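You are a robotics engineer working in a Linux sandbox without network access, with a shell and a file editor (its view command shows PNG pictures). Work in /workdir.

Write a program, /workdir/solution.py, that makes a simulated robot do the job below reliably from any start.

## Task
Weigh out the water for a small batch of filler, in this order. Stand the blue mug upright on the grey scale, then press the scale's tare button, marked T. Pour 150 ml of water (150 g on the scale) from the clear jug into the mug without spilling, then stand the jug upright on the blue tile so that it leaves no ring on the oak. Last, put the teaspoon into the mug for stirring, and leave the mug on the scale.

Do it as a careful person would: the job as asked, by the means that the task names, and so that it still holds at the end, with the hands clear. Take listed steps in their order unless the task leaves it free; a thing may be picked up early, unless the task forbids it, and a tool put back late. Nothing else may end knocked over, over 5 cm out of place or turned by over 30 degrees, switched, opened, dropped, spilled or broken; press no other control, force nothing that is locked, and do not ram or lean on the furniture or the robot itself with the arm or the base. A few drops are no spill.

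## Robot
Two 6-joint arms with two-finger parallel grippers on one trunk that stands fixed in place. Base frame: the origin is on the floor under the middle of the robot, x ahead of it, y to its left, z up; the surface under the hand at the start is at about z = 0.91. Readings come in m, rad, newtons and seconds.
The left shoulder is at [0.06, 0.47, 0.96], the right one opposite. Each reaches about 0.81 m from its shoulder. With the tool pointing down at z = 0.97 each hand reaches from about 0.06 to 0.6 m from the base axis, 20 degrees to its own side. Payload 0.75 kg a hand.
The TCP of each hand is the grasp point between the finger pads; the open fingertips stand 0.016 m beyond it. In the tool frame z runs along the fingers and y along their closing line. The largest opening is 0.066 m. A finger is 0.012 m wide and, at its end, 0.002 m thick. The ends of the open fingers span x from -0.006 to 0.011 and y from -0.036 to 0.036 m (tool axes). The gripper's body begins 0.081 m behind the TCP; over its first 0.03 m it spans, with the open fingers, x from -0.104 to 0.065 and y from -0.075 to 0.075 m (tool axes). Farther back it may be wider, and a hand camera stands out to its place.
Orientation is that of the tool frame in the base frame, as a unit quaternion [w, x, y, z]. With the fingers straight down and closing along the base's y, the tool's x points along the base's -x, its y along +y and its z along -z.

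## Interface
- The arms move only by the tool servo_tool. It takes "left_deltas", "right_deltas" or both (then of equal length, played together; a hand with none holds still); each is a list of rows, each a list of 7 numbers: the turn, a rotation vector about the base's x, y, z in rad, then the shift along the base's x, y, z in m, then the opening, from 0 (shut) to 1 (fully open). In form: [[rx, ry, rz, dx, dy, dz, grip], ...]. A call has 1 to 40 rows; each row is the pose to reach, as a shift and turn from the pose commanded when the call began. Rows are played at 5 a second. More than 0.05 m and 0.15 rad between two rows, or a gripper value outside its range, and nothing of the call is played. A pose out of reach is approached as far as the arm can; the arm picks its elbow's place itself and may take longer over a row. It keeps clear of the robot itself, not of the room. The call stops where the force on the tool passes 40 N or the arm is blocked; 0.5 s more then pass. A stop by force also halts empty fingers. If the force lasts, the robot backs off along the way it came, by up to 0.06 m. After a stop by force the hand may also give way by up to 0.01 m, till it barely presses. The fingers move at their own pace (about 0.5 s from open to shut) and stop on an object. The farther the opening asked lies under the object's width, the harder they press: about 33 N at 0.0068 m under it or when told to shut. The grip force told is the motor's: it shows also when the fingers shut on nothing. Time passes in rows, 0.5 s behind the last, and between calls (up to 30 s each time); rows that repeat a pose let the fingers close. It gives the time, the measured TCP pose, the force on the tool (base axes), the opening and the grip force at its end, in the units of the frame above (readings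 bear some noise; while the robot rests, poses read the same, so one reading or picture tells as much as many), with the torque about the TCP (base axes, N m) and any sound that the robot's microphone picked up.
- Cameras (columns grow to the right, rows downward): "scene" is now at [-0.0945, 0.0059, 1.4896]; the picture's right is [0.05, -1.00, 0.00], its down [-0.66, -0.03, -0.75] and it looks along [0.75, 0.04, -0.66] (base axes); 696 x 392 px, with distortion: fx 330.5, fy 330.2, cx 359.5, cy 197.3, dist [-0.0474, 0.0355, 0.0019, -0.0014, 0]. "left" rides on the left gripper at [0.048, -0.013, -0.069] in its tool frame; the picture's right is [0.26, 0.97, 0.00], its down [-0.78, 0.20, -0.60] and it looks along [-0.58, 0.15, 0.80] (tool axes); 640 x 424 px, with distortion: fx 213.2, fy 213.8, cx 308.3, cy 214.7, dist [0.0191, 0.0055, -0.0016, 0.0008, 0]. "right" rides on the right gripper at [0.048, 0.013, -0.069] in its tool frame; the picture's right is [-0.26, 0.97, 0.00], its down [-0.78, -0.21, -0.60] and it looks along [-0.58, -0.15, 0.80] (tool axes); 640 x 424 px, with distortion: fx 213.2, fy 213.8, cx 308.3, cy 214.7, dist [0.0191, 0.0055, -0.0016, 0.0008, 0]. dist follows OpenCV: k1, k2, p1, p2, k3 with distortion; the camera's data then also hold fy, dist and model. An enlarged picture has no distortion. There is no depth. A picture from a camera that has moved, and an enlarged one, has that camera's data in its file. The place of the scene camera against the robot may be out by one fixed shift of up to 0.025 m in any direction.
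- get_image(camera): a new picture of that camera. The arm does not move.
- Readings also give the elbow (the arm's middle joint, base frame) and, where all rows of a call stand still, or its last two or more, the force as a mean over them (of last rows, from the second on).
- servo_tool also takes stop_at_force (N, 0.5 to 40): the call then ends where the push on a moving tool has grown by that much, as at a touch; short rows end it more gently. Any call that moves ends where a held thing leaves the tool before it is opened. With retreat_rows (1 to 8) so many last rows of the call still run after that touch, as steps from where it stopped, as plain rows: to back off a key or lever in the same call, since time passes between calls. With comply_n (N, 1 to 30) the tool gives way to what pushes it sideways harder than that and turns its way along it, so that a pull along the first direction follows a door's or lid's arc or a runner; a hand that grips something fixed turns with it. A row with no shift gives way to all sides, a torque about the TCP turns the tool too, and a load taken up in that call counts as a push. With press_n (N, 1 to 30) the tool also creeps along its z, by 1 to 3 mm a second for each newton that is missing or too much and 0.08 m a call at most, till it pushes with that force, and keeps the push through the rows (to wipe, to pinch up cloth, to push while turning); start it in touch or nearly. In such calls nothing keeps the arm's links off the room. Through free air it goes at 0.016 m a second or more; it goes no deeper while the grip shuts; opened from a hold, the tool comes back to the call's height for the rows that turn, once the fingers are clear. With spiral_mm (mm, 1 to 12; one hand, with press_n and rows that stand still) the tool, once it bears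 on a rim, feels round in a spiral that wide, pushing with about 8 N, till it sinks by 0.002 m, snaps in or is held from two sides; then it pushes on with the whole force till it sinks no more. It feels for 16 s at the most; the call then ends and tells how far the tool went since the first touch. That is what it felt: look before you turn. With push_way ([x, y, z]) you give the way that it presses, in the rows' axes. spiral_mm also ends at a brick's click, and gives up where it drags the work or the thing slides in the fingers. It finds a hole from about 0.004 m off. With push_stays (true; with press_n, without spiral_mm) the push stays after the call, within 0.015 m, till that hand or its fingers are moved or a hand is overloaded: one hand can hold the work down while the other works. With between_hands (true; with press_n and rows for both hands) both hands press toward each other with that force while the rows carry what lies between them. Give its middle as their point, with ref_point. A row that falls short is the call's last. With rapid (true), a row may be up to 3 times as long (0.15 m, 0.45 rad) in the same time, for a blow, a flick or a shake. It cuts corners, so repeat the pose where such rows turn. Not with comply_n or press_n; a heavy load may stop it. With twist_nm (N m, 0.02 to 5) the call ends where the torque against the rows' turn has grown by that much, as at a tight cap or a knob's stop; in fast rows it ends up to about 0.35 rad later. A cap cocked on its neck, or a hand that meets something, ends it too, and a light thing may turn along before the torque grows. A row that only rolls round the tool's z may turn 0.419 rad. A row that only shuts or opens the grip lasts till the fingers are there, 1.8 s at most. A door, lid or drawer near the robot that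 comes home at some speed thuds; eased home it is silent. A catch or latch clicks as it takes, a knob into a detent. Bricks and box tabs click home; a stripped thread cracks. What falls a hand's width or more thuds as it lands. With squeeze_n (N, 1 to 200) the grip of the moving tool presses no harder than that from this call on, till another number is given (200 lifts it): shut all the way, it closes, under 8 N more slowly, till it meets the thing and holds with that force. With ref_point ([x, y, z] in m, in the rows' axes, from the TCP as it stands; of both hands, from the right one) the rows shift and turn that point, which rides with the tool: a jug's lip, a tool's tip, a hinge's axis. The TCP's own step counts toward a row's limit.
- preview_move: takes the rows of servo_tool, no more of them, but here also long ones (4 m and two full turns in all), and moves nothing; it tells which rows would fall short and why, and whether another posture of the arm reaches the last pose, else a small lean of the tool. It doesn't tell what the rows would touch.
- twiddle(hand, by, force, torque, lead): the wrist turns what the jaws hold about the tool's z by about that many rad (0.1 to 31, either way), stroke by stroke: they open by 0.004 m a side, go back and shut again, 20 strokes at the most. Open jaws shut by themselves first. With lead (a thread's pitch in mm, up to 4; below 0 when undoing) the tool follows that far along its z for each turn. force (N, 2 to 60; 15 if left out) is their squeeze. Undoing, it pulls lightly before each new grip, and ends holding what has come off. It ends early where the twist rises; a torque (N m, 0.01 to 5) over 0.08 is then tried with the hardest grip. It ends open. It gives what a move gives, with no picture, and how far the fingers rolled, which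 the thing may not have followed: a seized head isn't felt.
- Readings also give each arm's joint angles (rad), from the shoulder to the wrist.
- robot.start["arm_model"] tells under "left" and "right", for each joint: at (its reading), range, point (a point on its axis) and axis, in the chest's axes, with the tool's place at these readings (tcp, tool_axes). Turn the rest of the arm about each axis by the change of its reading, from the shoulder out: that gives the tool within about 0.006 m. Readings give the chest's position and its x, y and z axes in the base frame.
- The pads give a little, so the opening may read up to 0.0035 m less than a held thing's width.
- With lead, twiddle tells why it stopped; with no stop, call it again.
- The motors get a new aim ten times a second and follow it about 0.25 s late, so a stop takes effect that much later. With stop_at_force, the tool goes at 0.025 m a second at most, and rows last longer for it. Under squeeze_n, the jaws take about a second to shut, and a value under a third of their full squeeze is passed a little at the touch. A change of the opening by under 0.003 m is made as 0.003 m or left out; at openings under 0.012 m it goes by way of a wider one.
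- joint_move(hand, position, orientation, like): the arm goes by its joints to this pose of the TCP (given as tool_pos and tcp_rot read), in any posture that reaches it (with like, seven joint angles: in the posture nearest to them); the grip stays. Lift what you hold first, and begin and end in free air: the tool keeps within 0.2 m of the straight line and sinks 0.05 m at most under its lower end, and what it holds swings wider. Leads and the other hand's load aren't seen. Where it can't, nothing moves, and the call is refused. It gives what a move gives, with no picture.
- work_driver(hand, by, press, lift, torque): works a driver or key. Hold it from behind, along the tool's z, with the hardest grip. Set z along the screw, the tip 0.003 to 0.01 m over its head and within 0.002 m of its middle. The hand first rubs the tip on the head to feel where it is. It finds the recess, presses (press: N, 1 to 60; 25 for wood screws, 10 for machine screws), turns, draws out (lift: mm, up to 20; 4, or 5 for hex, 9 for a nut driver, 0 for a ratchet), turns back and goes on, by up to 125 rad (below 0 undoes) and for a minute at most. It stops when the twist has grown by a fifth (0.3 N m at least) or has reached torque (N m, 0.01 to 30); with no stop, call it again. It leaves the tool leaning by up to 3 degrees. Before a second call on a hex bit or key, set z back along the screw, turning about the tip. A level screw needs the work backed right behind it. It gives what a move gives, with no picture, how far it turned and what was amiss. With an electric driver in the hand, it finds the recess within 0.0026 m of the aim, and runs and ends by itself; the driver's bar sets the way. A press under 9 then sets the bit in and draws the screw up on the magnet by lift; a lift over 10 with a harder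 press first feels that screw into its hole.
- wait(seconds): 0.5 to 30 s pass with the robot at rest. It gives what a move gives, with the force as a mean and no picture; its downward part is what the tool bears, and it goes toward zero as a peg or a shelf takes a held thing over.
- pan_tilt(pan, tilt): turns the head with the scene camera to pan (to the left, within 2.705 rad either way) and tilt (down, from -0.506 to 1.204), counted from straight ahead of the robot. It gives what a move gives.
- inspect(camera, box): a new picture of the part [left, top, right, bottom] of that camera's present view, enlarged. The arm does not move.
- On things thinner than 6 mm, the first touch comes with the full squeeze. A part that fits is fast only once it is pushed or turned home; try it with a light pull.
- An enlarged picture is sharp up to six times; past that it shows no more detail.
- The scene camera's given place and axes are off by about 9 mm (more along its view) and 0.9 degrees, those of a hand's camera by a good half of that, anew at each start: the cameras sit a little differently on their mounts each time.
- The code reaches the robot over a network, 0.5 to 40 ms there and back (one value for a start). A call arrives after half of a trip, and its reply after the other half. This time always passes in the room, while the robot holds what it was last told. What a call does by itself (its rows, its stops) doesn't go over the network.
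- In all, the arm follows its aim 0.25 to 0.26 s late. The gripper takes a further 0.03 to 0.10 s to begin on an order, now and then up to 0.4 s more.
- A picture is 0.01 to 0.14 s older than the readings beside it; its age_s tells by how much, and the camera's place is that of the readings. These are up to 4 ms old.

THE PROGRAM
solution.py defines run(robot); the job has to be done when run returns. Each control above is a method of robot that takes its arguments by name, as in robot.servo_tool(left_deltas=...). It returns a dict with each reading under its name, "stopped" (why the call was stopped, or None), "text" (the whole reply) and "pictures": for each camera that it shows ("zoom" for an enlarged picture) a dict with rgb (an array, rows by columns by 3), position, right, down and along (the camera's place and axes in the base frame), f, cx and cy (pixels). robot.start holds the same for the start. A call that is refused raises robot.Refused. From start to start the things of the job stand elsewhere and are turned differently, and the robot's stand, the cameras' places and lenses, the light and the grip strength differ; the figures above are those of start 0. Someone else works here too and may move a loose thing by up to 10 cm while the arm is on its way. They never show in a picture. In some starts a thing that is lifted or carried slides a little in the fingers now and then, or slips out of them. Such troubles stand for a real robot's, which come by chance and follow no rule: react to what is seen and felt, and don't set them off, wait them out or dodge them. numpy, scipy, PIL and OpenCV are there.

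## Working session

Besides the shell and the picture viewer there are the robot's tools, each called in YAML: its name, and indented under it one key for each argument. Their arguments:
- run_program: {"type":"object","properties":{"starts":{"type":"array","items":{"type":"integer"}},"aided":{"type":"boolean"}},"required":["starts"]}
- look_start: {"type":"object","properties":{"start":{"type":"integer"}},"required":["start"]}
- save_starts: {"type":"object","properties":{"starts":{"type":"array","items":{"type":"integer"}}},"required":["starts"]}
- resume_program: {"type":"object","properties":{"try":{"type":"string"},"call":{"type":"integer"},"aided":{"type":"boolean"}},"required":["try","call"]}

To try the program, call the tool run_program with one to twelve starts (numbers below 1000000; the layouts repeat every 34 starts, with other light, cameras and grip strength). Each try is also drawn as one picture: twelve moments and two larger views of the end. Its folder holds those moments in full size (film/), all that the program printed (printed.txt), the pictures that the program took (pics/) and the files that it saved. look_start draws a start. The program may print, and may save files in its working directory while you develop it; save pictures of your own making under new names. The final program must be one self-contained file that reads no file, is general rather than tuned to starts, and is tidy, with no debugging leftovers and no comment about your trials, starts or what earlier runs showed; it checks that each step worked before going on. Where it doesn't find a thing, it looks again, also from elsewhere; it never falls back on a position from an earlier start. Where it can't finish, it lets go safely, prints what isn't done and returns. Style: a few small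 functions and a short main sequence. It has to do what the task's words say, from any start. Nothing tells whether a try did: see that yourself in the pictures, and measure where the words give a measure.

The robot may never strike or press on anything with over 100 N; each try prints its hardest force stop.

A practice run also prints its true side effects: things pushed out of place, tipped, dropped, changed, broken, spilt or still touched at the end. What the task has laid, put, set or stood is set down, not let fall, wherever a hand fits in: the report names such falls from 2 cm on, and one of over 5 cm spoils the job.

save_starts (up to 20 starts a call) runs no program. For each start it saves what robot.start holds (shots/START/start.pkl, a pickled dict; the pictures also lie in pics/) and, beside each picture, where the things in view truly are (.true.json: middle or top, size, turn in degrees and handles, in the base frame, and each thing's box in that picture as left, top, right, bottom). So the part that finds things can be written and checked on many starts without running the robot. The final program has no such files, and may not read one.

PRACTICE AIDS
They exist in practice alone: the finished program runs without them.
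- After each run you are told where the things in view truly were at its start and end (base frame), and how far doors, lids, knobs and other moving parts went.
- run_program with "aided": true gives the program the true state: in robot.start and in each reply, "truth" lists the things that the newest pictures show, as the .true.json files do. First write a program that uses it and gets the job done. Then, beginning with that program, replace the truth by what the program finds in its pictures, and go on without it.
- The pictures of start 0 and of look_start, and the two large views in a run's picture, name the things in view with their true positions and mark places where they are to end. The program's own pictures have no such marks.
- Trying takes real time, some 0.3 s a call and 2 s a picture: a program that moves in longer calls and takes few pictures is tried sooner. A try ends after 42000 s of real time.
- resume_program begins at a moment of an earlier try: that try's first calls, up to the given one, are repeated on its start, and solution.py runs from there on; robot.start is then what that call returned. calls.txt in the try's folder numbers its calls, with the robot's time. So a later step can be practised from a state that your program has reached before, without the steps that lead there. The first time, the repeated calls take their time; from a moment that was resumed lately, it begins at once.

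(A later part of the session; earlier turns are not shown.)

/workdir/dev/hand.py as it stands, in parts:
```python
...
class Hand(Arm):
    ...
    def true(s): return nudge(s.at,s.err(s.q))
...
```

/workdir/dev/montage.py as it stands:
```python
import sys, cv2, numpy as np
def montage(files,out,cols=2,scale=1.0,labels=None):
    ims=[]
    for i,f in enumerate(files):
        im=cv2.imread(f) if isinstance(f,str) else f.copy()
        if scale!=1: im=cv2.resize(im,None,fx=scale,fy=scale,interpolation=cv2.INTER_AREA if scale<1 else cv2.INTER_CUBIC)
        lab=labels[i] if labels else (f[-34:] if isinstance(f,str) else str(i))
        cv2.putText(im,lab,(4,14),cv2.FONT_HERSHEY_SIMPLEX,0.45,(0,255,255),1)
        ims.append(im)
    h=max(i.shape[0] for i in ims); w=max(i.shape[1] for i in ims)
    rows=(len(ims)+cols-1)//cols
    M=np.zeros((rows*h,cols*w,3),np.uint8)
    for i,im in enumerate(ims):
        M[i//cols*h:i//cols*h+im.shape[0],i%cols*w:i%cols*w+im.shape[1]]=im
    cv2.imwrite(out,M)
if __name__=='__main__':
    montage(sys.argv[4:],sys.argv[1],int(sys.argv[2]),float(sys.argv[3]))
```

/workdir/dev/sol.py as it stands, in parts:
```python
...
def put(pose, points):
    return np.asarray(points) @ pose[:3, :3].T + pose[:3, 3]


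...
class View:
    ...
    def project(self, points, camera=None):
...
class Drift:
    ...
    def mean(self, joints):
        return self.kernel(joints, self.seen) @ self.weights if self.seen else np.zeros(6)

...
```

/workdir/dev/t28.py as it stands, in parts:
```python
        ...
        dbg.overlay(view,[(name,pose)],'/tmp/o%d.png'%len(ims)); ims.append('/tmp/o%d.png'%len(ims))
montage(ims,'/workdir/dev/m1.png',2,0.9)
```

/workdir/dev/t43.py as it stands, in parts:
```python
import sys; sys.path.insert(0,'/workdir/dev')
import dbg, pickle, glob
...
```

View /workdir/runs/034_start38/film.png

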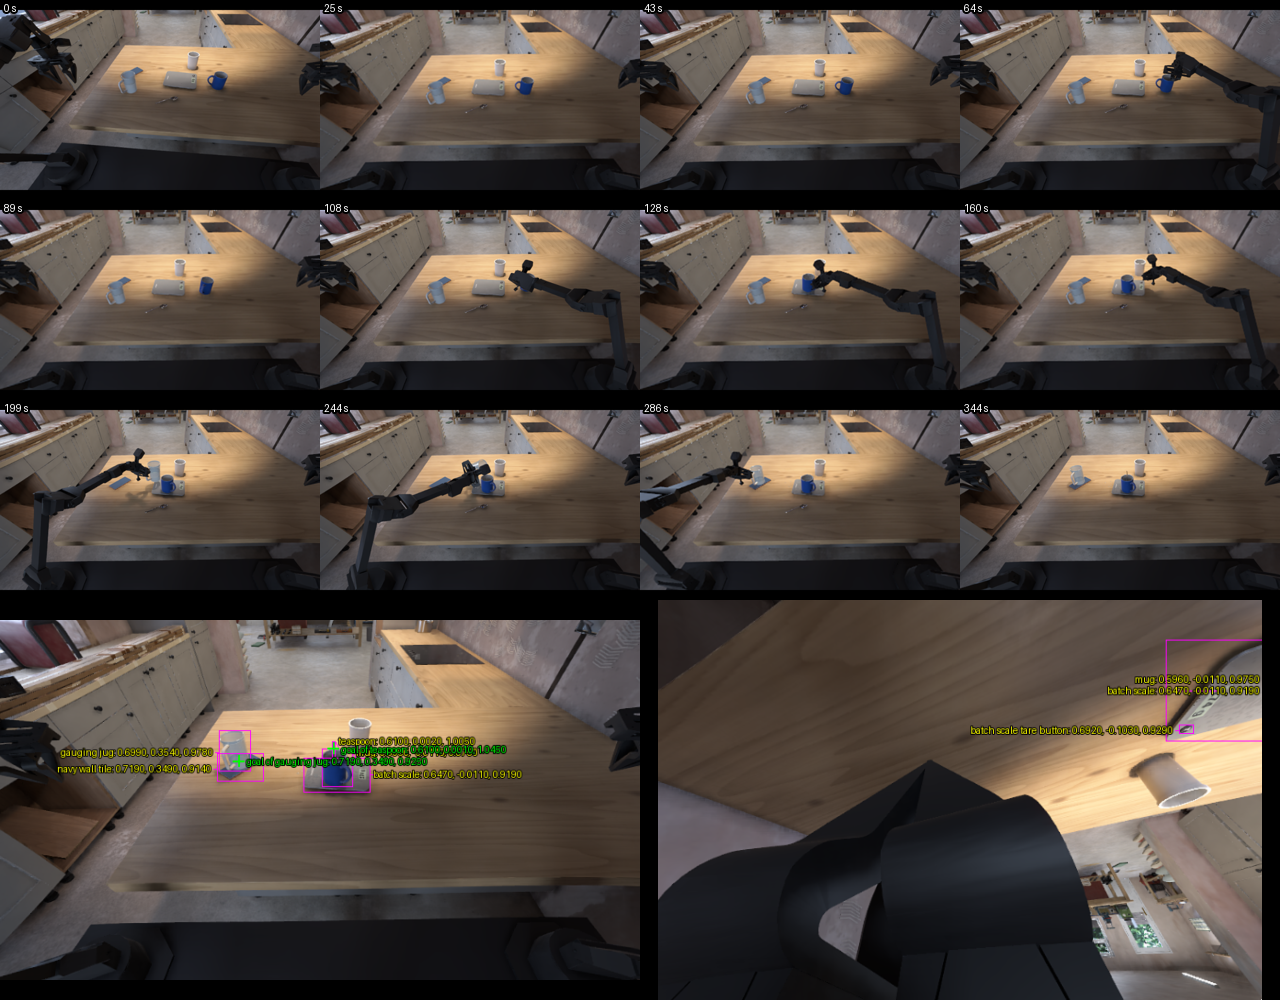

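```bash
cd /workdir; awk '/== STEP pour/,/== STEP put/' runs/034_start38/log.txt | cut -c1-170 | grep -v "inspect\|get_image" | head -190
```

```text
   == STEP pour the water wall 253 cpu 20
   CHECKPOINT pour 144
   -- match mug 0.61
   -- locate mug (608 -13 928 y-140 t0) 0.59
   -- update mug True (608 -13 928 y-140 t0)
   -- match jug 0.67
   -- locate jug (526 292 910 y154 t0) 0.66
   -- update jug True (526 292 910 y154 t0)
   >> take jug
147 servo_tool t173.1 l n19 p[ 406.8  358.2 1054.3] F[-3.6  0.6  3. ] w40.0
148 servo_tool t173.8 l n1 p[ 407.6  355.2 1056.5] F[10.1  0.4  1. ] w40.0
   -- register  n241 [ 2.9 -0.3 -0.3  1.5  7.  -9.2]
   -- match jug 0.66
   -- match jug 0.39
   -- spin jug (526 292 910 y154 t0) (526 292 910 y154 t0)
151 servo_tool t176.8 l n8 p[ 461.7  324.  1019.1] F[-11.    3.3   0.3] w40.0
152 servo_tool t177.5 l n1 p[ 464.7  324.7 1022.5] F[-12.2   3.1  -4. ] w40.0
   -- register  n210 [-0.1 -1.1  1.6  4.4  7.6 -0.7]
   -- match jug 0.67
   -- match jug 0.48
155 servo_tool t179.7 l n4 p[476.4 313.6 990.9] F[2.  1.5 4.3] w40.0
156 servo_tool t180.4 l n1 p[476.7 315.7 989.6] F[ 9.3 -4.9 -3.7] w40.0
157 servo_tool t181.2 l n1 p[476.3 315.6 989.8] F[ 7.5 -5.3 -3.3] w40.0
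158 servo_tool t181.9 l n1 p[477.6 314.  996.3] F[ 0.8 -0.6 -4.5] w40.0
159 servo_tool t182.6 l n1 p[476.8 314.4 994.8] F[ 4.7 -1.6  1.5] w40.0
   -- register  n181 [-0.6  2.  -1.   2.1  5.6 -3.2]
   -- match jug 0.62
   -- match jug 0.69
162 servo_tool t184.3 l n1 p[476.6 315.  993.8] F[2.5 0.4 3.9] w5.9
163 servo_tool t185.5 l n3 p[ 482.   314.4 1029.8] F[  1.   -2.8 -12. ] w5.9 H[ 5 14 40] t1 f944
164 servo_tool t186.2 l n1 p[ 477.6  313.7 1021.4] F[0.9 0.2 2.1] w5.9 H[ 5 14 40] t1 f935
165 servo_tool t186.9 l n1 p[ 477.   313.8 1015.1] F[-1.3 -0.6  1.7] w5.9 H[ 5 13 40] t2 f927
   -- register  n209 [-4.3 -4.7 -0.1  0.2 -5.2 12. ]
   -- register ['jug'] n85 [ 1.2 -1.4 -2.2 27.2 51.1 -8.9]
   -- register ['jug'] n77 [  -0.8    0.    -1.5 -105.6 -179.8   -2.6]
   -- register ['jug'] n85 [   2.2   -0.9   -2.5 -203.1 -385.   -11.9]
   -- register ['jug'] n47 [   7.9   -9.    -1.6   55.  -126.4    6.2]
   -- track 8 (520 292 925 y153 t4) ERR [ 0.   1.5 -1.9] yaw 153 tilt 2
   -- match mug 0.65
   -- locate mug (608 -13 928 y-140 t0) 0.64
   -- update mug True (608 -13 928 y-140 t0)
170 servo_tool t190.2 l n3 p[ 501.8  275.8 1020.3] F[-12.6   5.1  -4.7] w5.9 H[ 6 14 39] t2 f932
171 servo_tool t191.4 l n3 p[ 528.9  239.8 1026.8] F[-15.    4.5  -3.9] w5.9 H[ 7 16 39] t1 f940
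172 servo_tool t192.5 l n3 p[ 554.7  204.2 1032.6] F[-15.4   6.7  -6.2] w5.9 H[ 7 16 39] t0 f946
173 servo_tool t193.6 l n3 p[ 581.2  170.2 1036.7] F[-17.2   8.   -6.1] w5.9 H[ 7 16 38] t1 f951
174 servo_tool t194.7 l n3 p[ 607.3  135.7 1042.2] F[-18.7   9.1  -6.8] w5.9 H[ 7 17 37] t2 f956
175 servo_tool t195.8 l n3 p[ 634.7  102.1 1046.8] F[-22.6  13.4  -9.1] w5.9 H[ 8 15 36] t2 f961
176 servo_tool t196.5 l n1 p[ 635.2  101.7 1047.2] F[-22.3  12.4  -8. ] w5.9 H[ 8 16 37] t2 f961
   -- register  n40 [ -5.2  -3.    0.4 -22.5  -2.3 -34.1]
   -- match mug 0.68
   -- match mug 0.38
   -- register  n42 [ -6.1  -2.4   0.5 -22.1  -2.  -28.8]
   -- register ['jug'] n83 [ -6.    4.5   5.9 -28.3 -27.   17. ]
   -- register ['jug'] n73 [  -5.9    4.5    5.9 -186.7 -219.2   16.1]
   -- register ['jug'] n93 [  -5.7    4.     6.7 -326.4 -375.4   -1.3]
   -- register ['jug'] n0 [   2.9   -2.2    3.6 -194.7  -97.6   40.4]
   -- track 13 (674 68 971 y140 t2) ERR [-10.2  -1.9   5.9] yaw 139 tilt 2
182 servo_tool t199.7 l n3 p[ 635.4   95.5 1049.1] F[-22.1  13.8  -6.7] w5.9 H[12 15 38] t7 f958
183 servo_tool t201.0 l n3 p[ 635.8   89.1 1054.5] F[ 9.2 -6.9  1.7] w5.9 H[17 14 40] t14 f958
184 servo_tool t202.1 l n3 p[ 632.6   83.3 1054.7] F[ 20.7 -15.9   1.5] w5.9 H[21 14 42] t21 f954
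185 servo_tool t203.2 l n3 p[ 628.3   76.5 1057.1] F[ 23.6 -19.3  -0.6] w5.9 H[25 13 43] t27 f954
186 servo_tool t204.1 l n2 p[ 625.1   72.8 1060.3] F[ 15.3 -12.8  -4.9] w5.9 H[28 12 45] t32 f956
187 servo_tool t204.8 l n1 p[ 621.8   71.6 1072.6] F[ 21.8 -20.1  -0.3] w5.9 H[27 12 45] t32 f971
188 servo_tool t205.5 l n1 p[ 620.8   73.1 1070. ] F[ 6.7 -5.8 -8.7] w5.9 H[27 12 44] t32 f967
189 servo_tool t206.2 l n1 p[ 621.9   72.6 1075. ] F[  1.5  -2.6 -10.2] w5.9 H[27 13 44] t32 f973
   -- read_display 0.96 0
   -- register  n52 [-11.7  -4.6   2.5 -24.6  -7.3 -11.7]
   -- register ['jug'] n60 [ -1.2   1.6  -3.   -6.2 -48.8 -54.6]
   -- register ['jug'] n58 [   5.6    0.2   -3.8 -134.4 -115.6 -139.3]
   -- register ['jug'] n47 [   1.4    0.6   -1.5 -301.8 -323.  -285.6]
   -- register ['jug'] n31 [   7.4   -3.1   -2.9 -123.   -36.8  -35.8]
   -- track 7 (699 79 1000 y136 t34) ERR [-4.3 -1.6  0.8] yaw 138 tilt 32
194 servo_tool t208.6 l n2 p[ 611.    64.5 1091.8] F[-11.9  12.   -8.9] w5.9 H[28 11 46] t33 f988
195 servo_tool t209.3 l n1 p[ 610.7   66.  1093.7] F[-18.8  18.4 -10.5] w5.9 H[28 10 46] t32 f989
196 servo_tool t210.1 l n1 p[ 611.8   67.  1086.5] F[ 2.  -3.3  3.4] w5.9 H[27 10 46] t33 f981
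   >> trickle
197 servo_tool t210.9 l n1 p[ 609.8   63.8 1084.8] F[ 2.7 -2.8  4.1] w5.9 H[28 11 46] t34 f979
   -- read_display 0.96 0
199 servo_tool t211.6 l n1 p[ 609.5   63.2 1083.5] F[ 5.5 -5.1  3.9] w5.9 H[29  9 47] t35 f979
   -- read_display 0.96 0
201 servo_tool t212.6 l n1 p[ 609.2   62.4 1084.5] F[ 1.  -0.7  1.1] w5.9 H[29 10 47] t36 f980
   -- read_display 0.96 0
203 servo_tool t213.3 l n1 p[ 608.9   62.  1084.9] F[ 4.5 -3.6  3.6] w5.9 H[30  9 47] t38 f981
   -- read_display 0.96 0
205 servo_tool t214.0 l n1 p[ 607.7   60.2 1084. ] F[0.2 1.4 1.3] w5.9 H[31  9 47] t39 f980
   -- read_display 0.96 0
207 servo_tool t215.0 l n1 p[ 607.3   59.1 1085.4] F[ 3.8 -2.5  2.4] w5.9 H[32  8 47] t41 f983
   -- read_display 0.96 0
209 servo_tool t215.7 l n1 p[ 605.8   58.6 1085.4] F[0.  2.  1.5] w5.9 H[33  9 49] t42 f983
   -- read_display 0.96 0
211 servo_tool t216.4 l n1 p[ 605.4   58.1 1086. ] F[ 3.1 -1.5  2.4] w5.9 H[33  8 49] t44 f984
   -- read_display 0.96 0
213 servo_tool t217.2 l n1 p[ 605.3   58.3 1085.5] F[ 4.6 -3.7  2.4] w5.9 H[34  8 49] t45 f984
   -- read_display 0.96 0
215 servo_tool t217.9 l n1 p[ 604.3   57.2 1085.4] F[ 4.4 -2.9  1.5] w5.9 H[35  7 49] t46 f985
   -- read_display 0.96 0
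217 servo_tool t218.7 l n1 p[ 604.1   56.6 1086.3] F[ 4.1 -3.4  2.9] w5.9 H[36  6 49] t48 f987
   -- read_display 0.96 0
219 servo_tool t219.4 l n1 p[ 603.1   55.6 1085.1] F[-3.7  6.9 -0.3] w5.9 H[35  5 49] t49 f986
   -- read_display 0.96 0
221 servo_tool t220.1 l n1 p[ 603.9   55.9 1085.6] F[ 2.1 -2.2  2.8] w5.9 H[37  6 50] t51 f989
   -- read_display 0.96 0
223 servo_tool t220.9 l n1 p[ 602.9   54.5 1086.4] F[-2.2  4.5  0.6] w5.9 H[38  4 51] t52 f990
   -- read_display 0.96 0
225 servo_tool t221.7 l n1 p[ 603.2   54.6 1084.6] F[ 4.5 -4.5  3.3] w5.9 H[38  3 50] t53 f989
   -- read_display 0.96 0
227 servo_tool t222.5 l n1 p[ 602.3   53.4 1085.8] F[-0.7 -0.2  1.9] w5.9 H[38  3 51] t55 f992
   -- read_display 0.96 0
229 servo_tool t223.3 l n1 p[ 602.2   52.5 1085.7] F[ 1.2 -0.8  1.7] w5.9 H[38  3 51] t56 f993
   -- read_display 0.96 0
231 servo_tool t224.0 l n1 p[ 602.3   53.1 1084.8] F[ 3.7 -3.6  3.6] w5.9 H[40  2 51] t58 f993
   -- read_display 0.95 3
233 servo_tool t224.7 l n1 p[ 602.1   52.3 1086.5] F[ 3.9 -1.4  3.4] w5.9 H[41  2 52] t59 f997
   -- read_display 0.96 10
235 servo_tool t225.5 l n1 p[ 601.3   50.9 1085. ] F[-3.1  4.7  0.4] w5.9 H[40  1 52] t60 f996
   -- read_display 0.97 20
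237 servo_tool t226.2 l n1 p[ 600.7   49.9 1088.8] F[ 3.5 -1.4  4.2] w5.9 H[41  0 52] t62 f1002
   -- read_display 0.94 31
239 servo_tool t226.9 l n1 p[ 600.6   50.3 1087.5] F[ 2.9 -4.2  3.3] w5.9 H[42  0 52] t63 f1002
   -- read_display 0.95 44
241 servo_tool t227.7 l n1 p[ 599.8   48.7 1086.9] F[-3.1  4.9  1.2] w5.6 H[42 -2 52] t65 f1002
   -- read_display 0.95 55
243 servo_tool t228.4 l n1 p[ 599.5   48.  1090.2] F[ 3.1 -1.4  3.8] w5.6 H[42 -2 52] t66 f1008
   -- read_display 0.95 67
245 servo_tool t229.1 l n1 p[ 599.    47.6 1090.8] F[ 3.7 -1.2  4.6] w5.6 H[43 -3 52] t68 f1012
   -- read_display 0.96 80
247 servo_tool t229.9 l n1 p[ 598.3   46.5 1091. ] F[ 4.2 -2.8  4.4] w5.6 H[44 -3 53] t69 f1014
   -- read_display 0.95 93
249 servo_tool t230.6 l n1 p[ 597.8   46.1 1091.3] F[ 2.1 -0.9  2.6] w5.6 H[44 -4 53] t70 f1014
   -- read_display 0.93 106
251 servo_tool t231.4 l n1 p[ 597.9   46.2 1091.1] F[2.  0.3 2.6] w5.6 H[44 -4 53] t70 f1014
   -- read_display 0.94 115
253 servo_tool t232.1 l n1 p[ 597.4   46.  1092.4] F[ 3.4 -2.1  4.2] w5.6 H[44 -4 52] t70 f1016
   -- read_display 0.94 122
255 servo_tool t232.8 l n1 p[ 597.3   46.  1092.1] F[ 3.7 -2.3  3.3] w5.6 H[44 -4 52] t71 f1016
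   -- read_display 0.94 128
257 servo_tool t233.6 l n1 p[ 597.3   45.9 1091.5] F[ 2.3 -1.3  4. ] w5.6 H[44 -5 52] t71 f1016
   -- read_display 0.93 132
259 servo_tool t234.3 l n1 p[ 597.2   45.4 1091.3] F[ 2.  -2.9  3.3] w5.6 H[44 -4 53] t71 f1016
   -- read_display 0.93 135
261 servo_tool t235.0 l n1 p[ 597.2   45.4 1091. ] F[ 0.  -1.7  3. ] w5.6 H[44 -5 53] t71 f1016
   -- read_display 0.93 139
263 servo_tool t235.8 l n1 p[ 597.3   45.5 1090.7] F[-0.8 -0.7  3.2] w5.6 H[44 -4 53] t71 f1016
   -- read_display 0.93 141
265 servo_tool t236.5 l n1 p[ 597.1   45.2 1091.8] F[ 1.6 -1.1  3.8] w5.6 H[44 -5 52] t72 f1018
   -- read_display 0.94 142
267 servo_tool t237.2 l n1 p[ 597.    45.2 1091.5] F[ 1.4 -0.6  3.6] w5.6 H[44 -5 52] t72 f1018
   -- read_display 0.93 145
269 servo_tool t238.0 l n1 p[ 596.9   45.  1090.9] F[1.6 0.3 2.9] w5.6 H[44 -4 52] t72 f1018
   -- read_display 0.93 147
271 servo_tool t238.7 l n1 p[ 596.9   45.  1090.4] F[-4.5  6.5  1.1] w5.6 H[44 -5 53] t72 f1016
   -- read_display 0.94 148
273 servo_tool t239.4 l n1 p[ 597.    45.1 1090.1] F[-5.5  7.1  1. ] w5.6 H[44 -5 52] t72 f1016
   -- read_display 0.93 149
275 servo_tool t240.4 l n2 p[ 604.4   49.7 1077.7] F[ -0.3  -1.7 -10.2] w5.6 H[40  0 52] t61 f989
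276 wait t242.4
   -- read_display 0.93 147
   -- register  n52 [-1.3 -4.2  2.1 13.1  4.6 -2.8]
   -- register ['jug'] n54 [  5.6  -0.8   2.4 -45.6  53.   17.5]
   -- register ['jug'] n49 [   4.5   -2.2    2.5 -113.2  -50.7 -173.9]
   -- register ['jug'] n43 [   3.2   -4.3    2.5 -162.2 -155.3 -356.9]
   -- register ['jug'] n32 [   1.3   -5.7    2.   -30.8 -165.2 -172.1]
   -- track 10 (704 91 1025 y140 t58) ERR [-0.6 -0.5 -0.6] yaw 142 tilt 60
281 servo_tool t245.0 l n3 p[ 596.3   44.8 1077.5] F[ 18.6 -19.4  -2.6] w5.6 H[43 -2 53] t68 f997
282 servo_tool t245.7 l n1 p[ 593.6   43.2 1078.1] F[ 17.4 -18.2  -3. ] w5.6 H[44 -3 52] t70 f1002
283 servo_tool t246.4 l n1 p[ 593.5   43.3 1080.4] F[ 0.8  0.8 -9.8] w5.6 H[45 -4 52] t70 f1004
284 servo_tool t247.1 l n1 p[ 592.8   43.8 1084.3] F[ 2.3 -2.5 -9. ] w5.6 H[44 -4 52] t70 f1008
   >> trickle
285 servo_tool t247.8 l n1 p[ 591.9   43.5 1086.6] F[10.5 -9.8  1.1] w5.6 H[45 -4 53] t72 f1014
   -- read_display 0.94 147
287 servo_tool t248.6 l n1 p[ 591.5   43.2 1086.6] F[ 10.  -10.1   0.8] w5.6 H[45 -5 52] t73 f1014
   -- read_display 0.91 148
289 servo_tool t249.3 l n1 p[ 591.4   43.3 1086.4] F[ 8.5 -9.   1.1] w5.6 H[45 -5 52] t73 f1014
   -- read_display 0.91 149
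291 servo_tool t250.2 l n2 p[ 596.2   49.2 1084.3] F[-0.6 -1.2 -9.5] w5.6 H[42  1 52] t61 f998
292 wait t252.2
   -- read_display 0.90 150
294 servo_tool t253.4 l n3 p[ 597.8   53.5 1084.9] F[-0.8 -1.4 -9.3] w5.6 H[38  5 50] t52 f990
295 servo_tool t254.5 l n3 p[ 601.5   58.3 1085.4] F[ 3.6 -4.3 -8. ] w5.6 H[34  8 49] t44 f985
296 servo_tool t255.6 l n3 p[ 605.9   64.3 1081. ] F[ 0.7 -0.9 -8.7] w5.6 H[29 11 46] t34 f978
297 servo_tool t256.7 l n3 p[ 613.2   74.3 1074.6] F[-3.8  1.6 -8.4] w5.6 H[24 13 44] t25 f972
298 servo_tool t258.0 l n3 p[ 618.8   82.6 1073.5] F[-11.1   8.5  -4.8] w5.6 H[19 15 41] t17 f974
299 servo_tool t259.1 l n3 p[ 625.6   89.9 1068. ] F[-17.3  10.7  -4.5] w5.6 H[13 14 39] t8 f975
300 servo_tool t260.1 l n2 p[ 629.5   94.2 1062.1] F[-22.7  13.7  -8.6] w5.6 H[10 14 37] t2 f974
301 servo_tool t261.0 l n1 p[ 631.4   94.2 1050.5] F[-16.7  10.3  -4.8] w5.6 H[ 9 13 36] t2 f961
   == STEP stand the jug on the tile wall 2275 cpu 33
   CHECKPOINT stand_jug 301
   -- match tile 0.98
   -- locate tile (714 338 910 y142 t0) 0.98
   -- update tile True (714 338 910 y142 t0)
```

View /workdir/runs/034_start42/film.png

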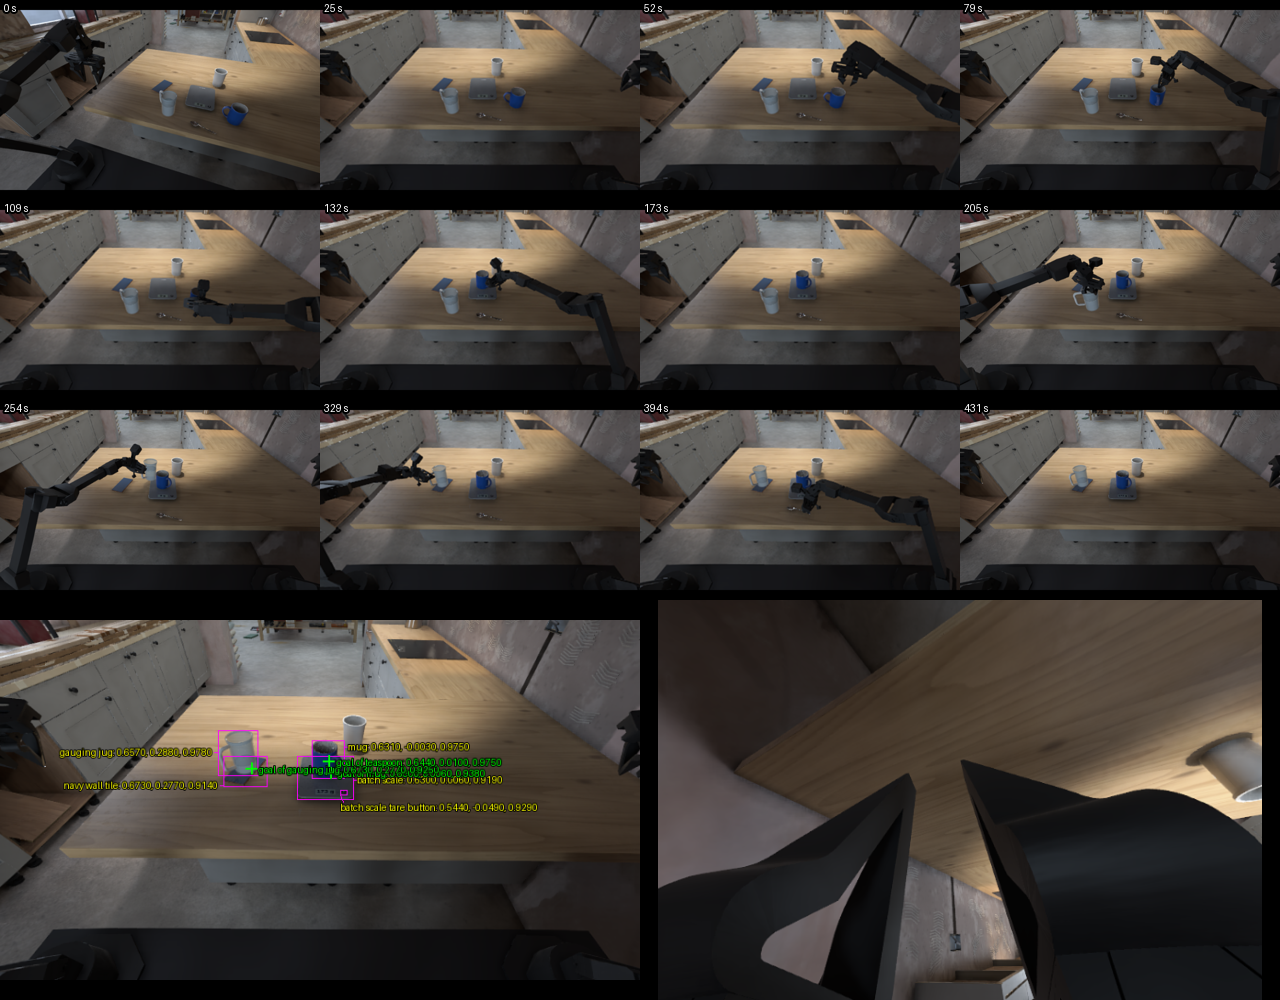

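```bash
cd /workdir; cat dev/t43.py; cat > dev/t44.py <<'E'
import sys,glob,pickle; sys.path.insert(0,'/workdir/dev')
from sol import *
ims=[]
for r in sys.argv[1:]:
    fs=sorted(glob.glob(f'/workdir/runs/{r}/stick_*.pkl'),key=lambda f:int(f.split('_')[-1][:-4]))
    v,m=pickle.load(open(fs[-1],'rb'))
    p=v.project(put(m,[[0,0,0.07]]))[0].astype(int); h=v.rgb.shape[0]
    im=cv2.getRectSubPix(v.rgb[...,::-1].copy(),(int(h*1.1),int(h*1.1)),(float(p[0]),float(p[1])))
    im=cv2.resize(im,(400,400),interpolation=cv2.INTER_CUBIC); im=np.uint8(np.clip(im*(130/im.mean()),0,255)); cv2.putText(im,r,(5,20),0,.6,(0,255,0),2); ims.append(im)
while len(ims)%4: ims.append(0*ims[0])
cv2.imwrite('/workdir/dev/m1.png',np.vstack([np.hstack(ims[i:i+4]) for i in range(0,len(ims),4)]))
E
python dev/t44.py 034_start{35,36,37,38,39,40,41,42}; python - <<'E'
import json,glob
f=sorted(glob.glob('/workdir/shots/0/pics/*true.json'))[0]
print(json.dumps(json.load(open(f)))[:2500])
E
```

```text
import sys; sys.path.insert(0,'/workdir/dev')
import dbg, pickle, glob
from sol import *
from montage import montage
IM=[];L=[]
for r in sys.argv[1:]:
    try: t,_,n=pickle.load(open(r+'/ck_add_spoon.pkl','rb'))
    except: continue
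    got=[]
    for f in sorted(glob.glob(r+'/pics/*zoom.png'))[::-1][:30]:
        v=View(dbg.picture(f)); v.camera=t.correction@v.camera
        if np.abs(v.project(put(t.things['mug'],[0,0,.05]))-v.extent/2).max()<50 and 0.14<v.extent[1]/v.focal[0]<0.45: got.append(f)
    if len(got)>1: IM.append(cv2.imread(got[1])[:,90:-90]); L.append(r[5:])
montage(IM,'pics/m.png',3,1.0,L)
{"time_s": 0.0, "things": [{"name": "mug", "centre": [0.447, -0.3, 0.957], "size": [0.116, 0.078, 0.095], "yaw": 163.0, "tilt": 0, "foot_top_z": [0.91, 1.005], "handles": [[0.396, -0.284, 0.965]]}, {"name": "batch scale", "centre": [0.541, -0.045, 0.919], "size": [0.17, 0.22, 0.018], "yaw": 100.0, "tilt": 0, "foot_top_z": [0.91, 0.928], "box": [-32, 131, 59, 240]}, {"name": "batch scale tare button", "centre": [0.616, 0.024, 0.929], "handles": [[0.616, 0.024, 0.931]], "moves": "slides", "axis": [0.0, 0.0, -1.0], "now": -0.0, "shut_open": [0.0, 0.002]}, {"name": "gauging jug", "centre": [0.391, 0.188, 0.97], "size": [0.124, 0.078, 0.12], "yaw": -172.0, "tilt": 0, "foot_top_z": [0.91, 1.03], "handles": [[0.338, 0.181, 0.978]], "box": [-36, 69, 139, 160]}, {"name": "navy wall tile", "centre": [0.629, 0.229, 0.914], "size": [0.15, 0.075, 0.008], "yaw": 17.0, "tilt": 0, "foot_top_z": [0.91, 0.918], "box": [131, 231, 194, 274]}, {"name": "teaspoon", "centre": [0.321, -0.019, 0.917], "size": [0.14, 0.029, 0.014], "yaw": 156.0, "tilt": 0, "foot_top_z": [0.91, 0.924], "handles": [[0.339, -0.027, 0.917]]}]}
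```

View /workdir/dev/m1.png

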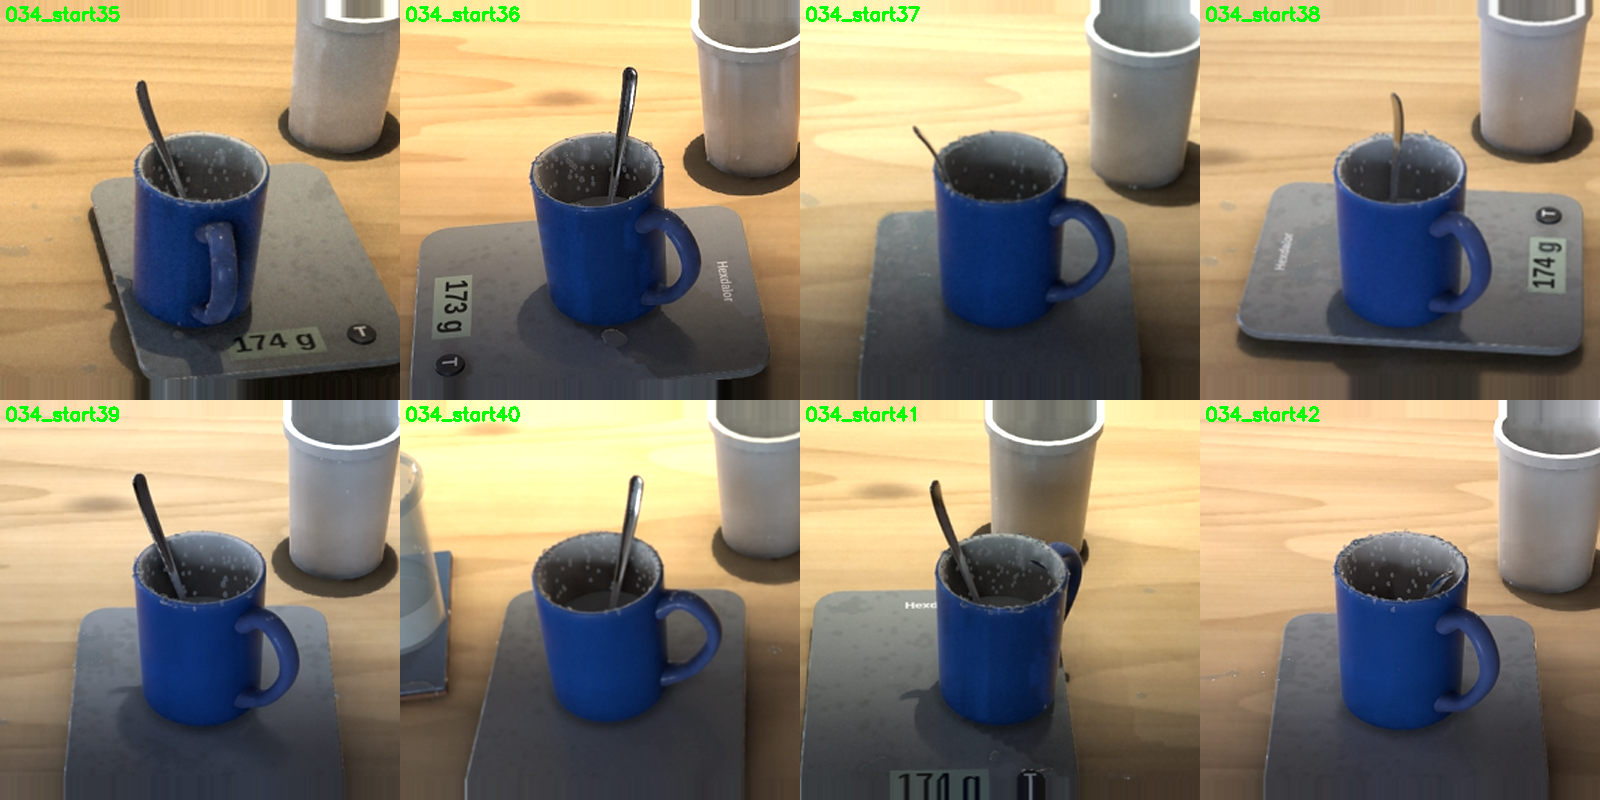

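```bash
cd /workdir; ls runs/034_start38/pics | grep png | tail -45 | tr '\n' ' '; ls runs/034_start38/film; cat dev/montage.py; sed -n 1,3p runs/034_start38/calls.txt
```

```text
281_zoom.png 283_zoom.png 285_zoom.png 287_zoom.png 289_zoom.png 291_zoom.png 293_zoom.png 295_zoom.png 297_zoom.png 300_zoom.png 301_left.png 302_zoom.png 303_scene.png 309_zoom.png 311_zoom.png 313_zoom.png 316_zoom.png 326_zoom.png 334_zoom.png 335_left.png 336_left.png 337_zoom.png 338_scene.png 346_zoom.png 356_zoom.png 361_zoom.png 362_zoom.png 363_zoom.png 364_zoom.png 365_zoom.png 368_zoom.png 369_left.png 377_zoom.png 378_left.png 386_zoom.png 387_left.png 391_left.png 392_scene.png 395_zoom.png 396_left.png 397_left.png 398_scene.png 407_zoom.png 408_zoom.png 409_zoom.png 00_0s.png
01_25s.png
02_43s.png
03_64s.png
04_89s.png
05_108s.png
06_128s.png
07_160s.png
08_199s.png
09_244s.png
10_286s.png
11_344s.png
import sys, cv2, numpy as np
def montage(files,out,cols=2,scale=1.0,labels=None):
    ims=[]
    for i,f in enumerate(files):
        im=cv2.imread(f) if isinstance(f,str) else f.copy()
        if scale!=1: im=cv2.resize(im,None,fx=scale,fy=scale,interpolation=cv2.INTER_AREA if scale<1 else cv2.INTER_CUBIC)
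        lab=labels[i] if labels else (f[-34:] if isinstance(f,str) else str(i))
        cv2.putText(im,lab,(4,14),cv2.FONT_HERSHEY_SIMPLEX,0.45,(0,255,255),1)
        ims.append(im)
    h=max(i.shape[0] for i in ims); w=max(i.shape[1] for i in ims)
    rows=(len(ims)+cols-1)//cols
    M=np.zeros((rows*h,cols*w,3),np.uint8)
    for i,im in enumerate(ims):
        M[i//cols*h:i//cols*h+im.shape[0],i%cols*w:i%cols*w+im.shape[1]]=im
    cv2.imwrite(out,M)
if __name__=='__main__':
    montage(sys.argv[4:],sys.argv[1],int(sys.argv[2]),float(sys.argv[3]))
1 2.7 s servo_tool
2 5.0 s servo_tool
3 6.1 s pan_tilt
```

```bash
cd /workdir; P=runs/034_start38/pics; python dev/montage.py dev/m1.png 2 1.0 $P/302_zoom.png $P/301_left.png $P/361_zoom.png $P/362_zoom.png $P/396_left.png $P/407_zoom.png
```

```text
(no output)
```

View /workdir/dev/m1.png

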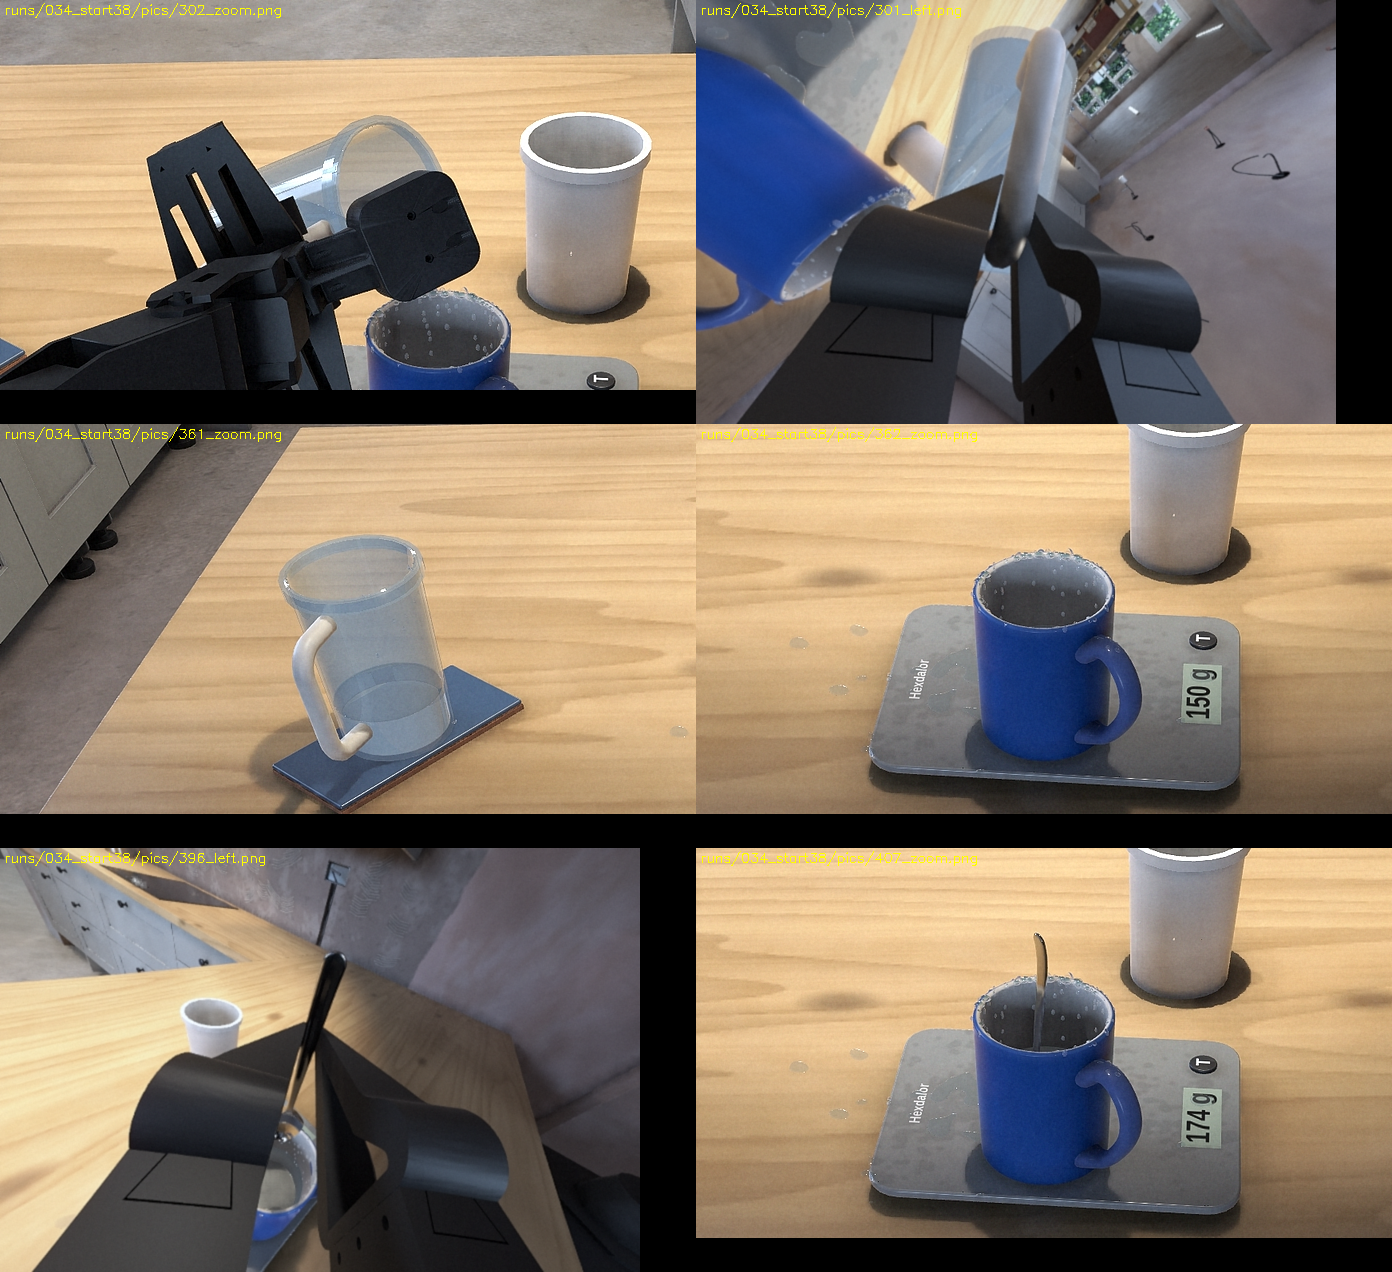

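```bash
cd /workdir; ls runs/033_start19/lip*; python - <<'E'
import sys,glob,cv2; sys.path.insert(0,'dev')
from montage import montage
fs=sorted(glob.glob('runs/033_start19/lip*'))[5:17]
montage([cv2.imread(f)[60:340,200:520] for f in fs],'dev/m1.png',4,1.3,[f[-18:] for f in fs])
E
```

```text
runs/033_start19/lip_003_t37_g0.png
runs/033_start19/lip_006_t41_g0.png
runs/033_start19/lip_009_t45_g0.png
runs/033_start19/lip_012_t49_g0.png
runs/033_start19/lip_015_t54_g0.png
runs/033_start19/lip_018_t58_g10.png
runs/033_start19/lip_021_t62_g41.png
runs/033_start19/lip_024_t66_g82.png
runs/033_start19/lip_027_t69_g115.png
runs/033_start19/lip_030_t70_g134.png
runs/033_start19/lip_033_t70_g142.png
runs/033_start19/lip_036_t71_g148.png
runs/033_start19/lip_039_t67_g146.png
runs/033_start19/lip_042_t68_g146.png
runs/033_start19/lip_045_t68_g146.png
runs/033_start19/lip_048_t69_g147.png
runs/033_start19/lip_051_t69_g149.png
```

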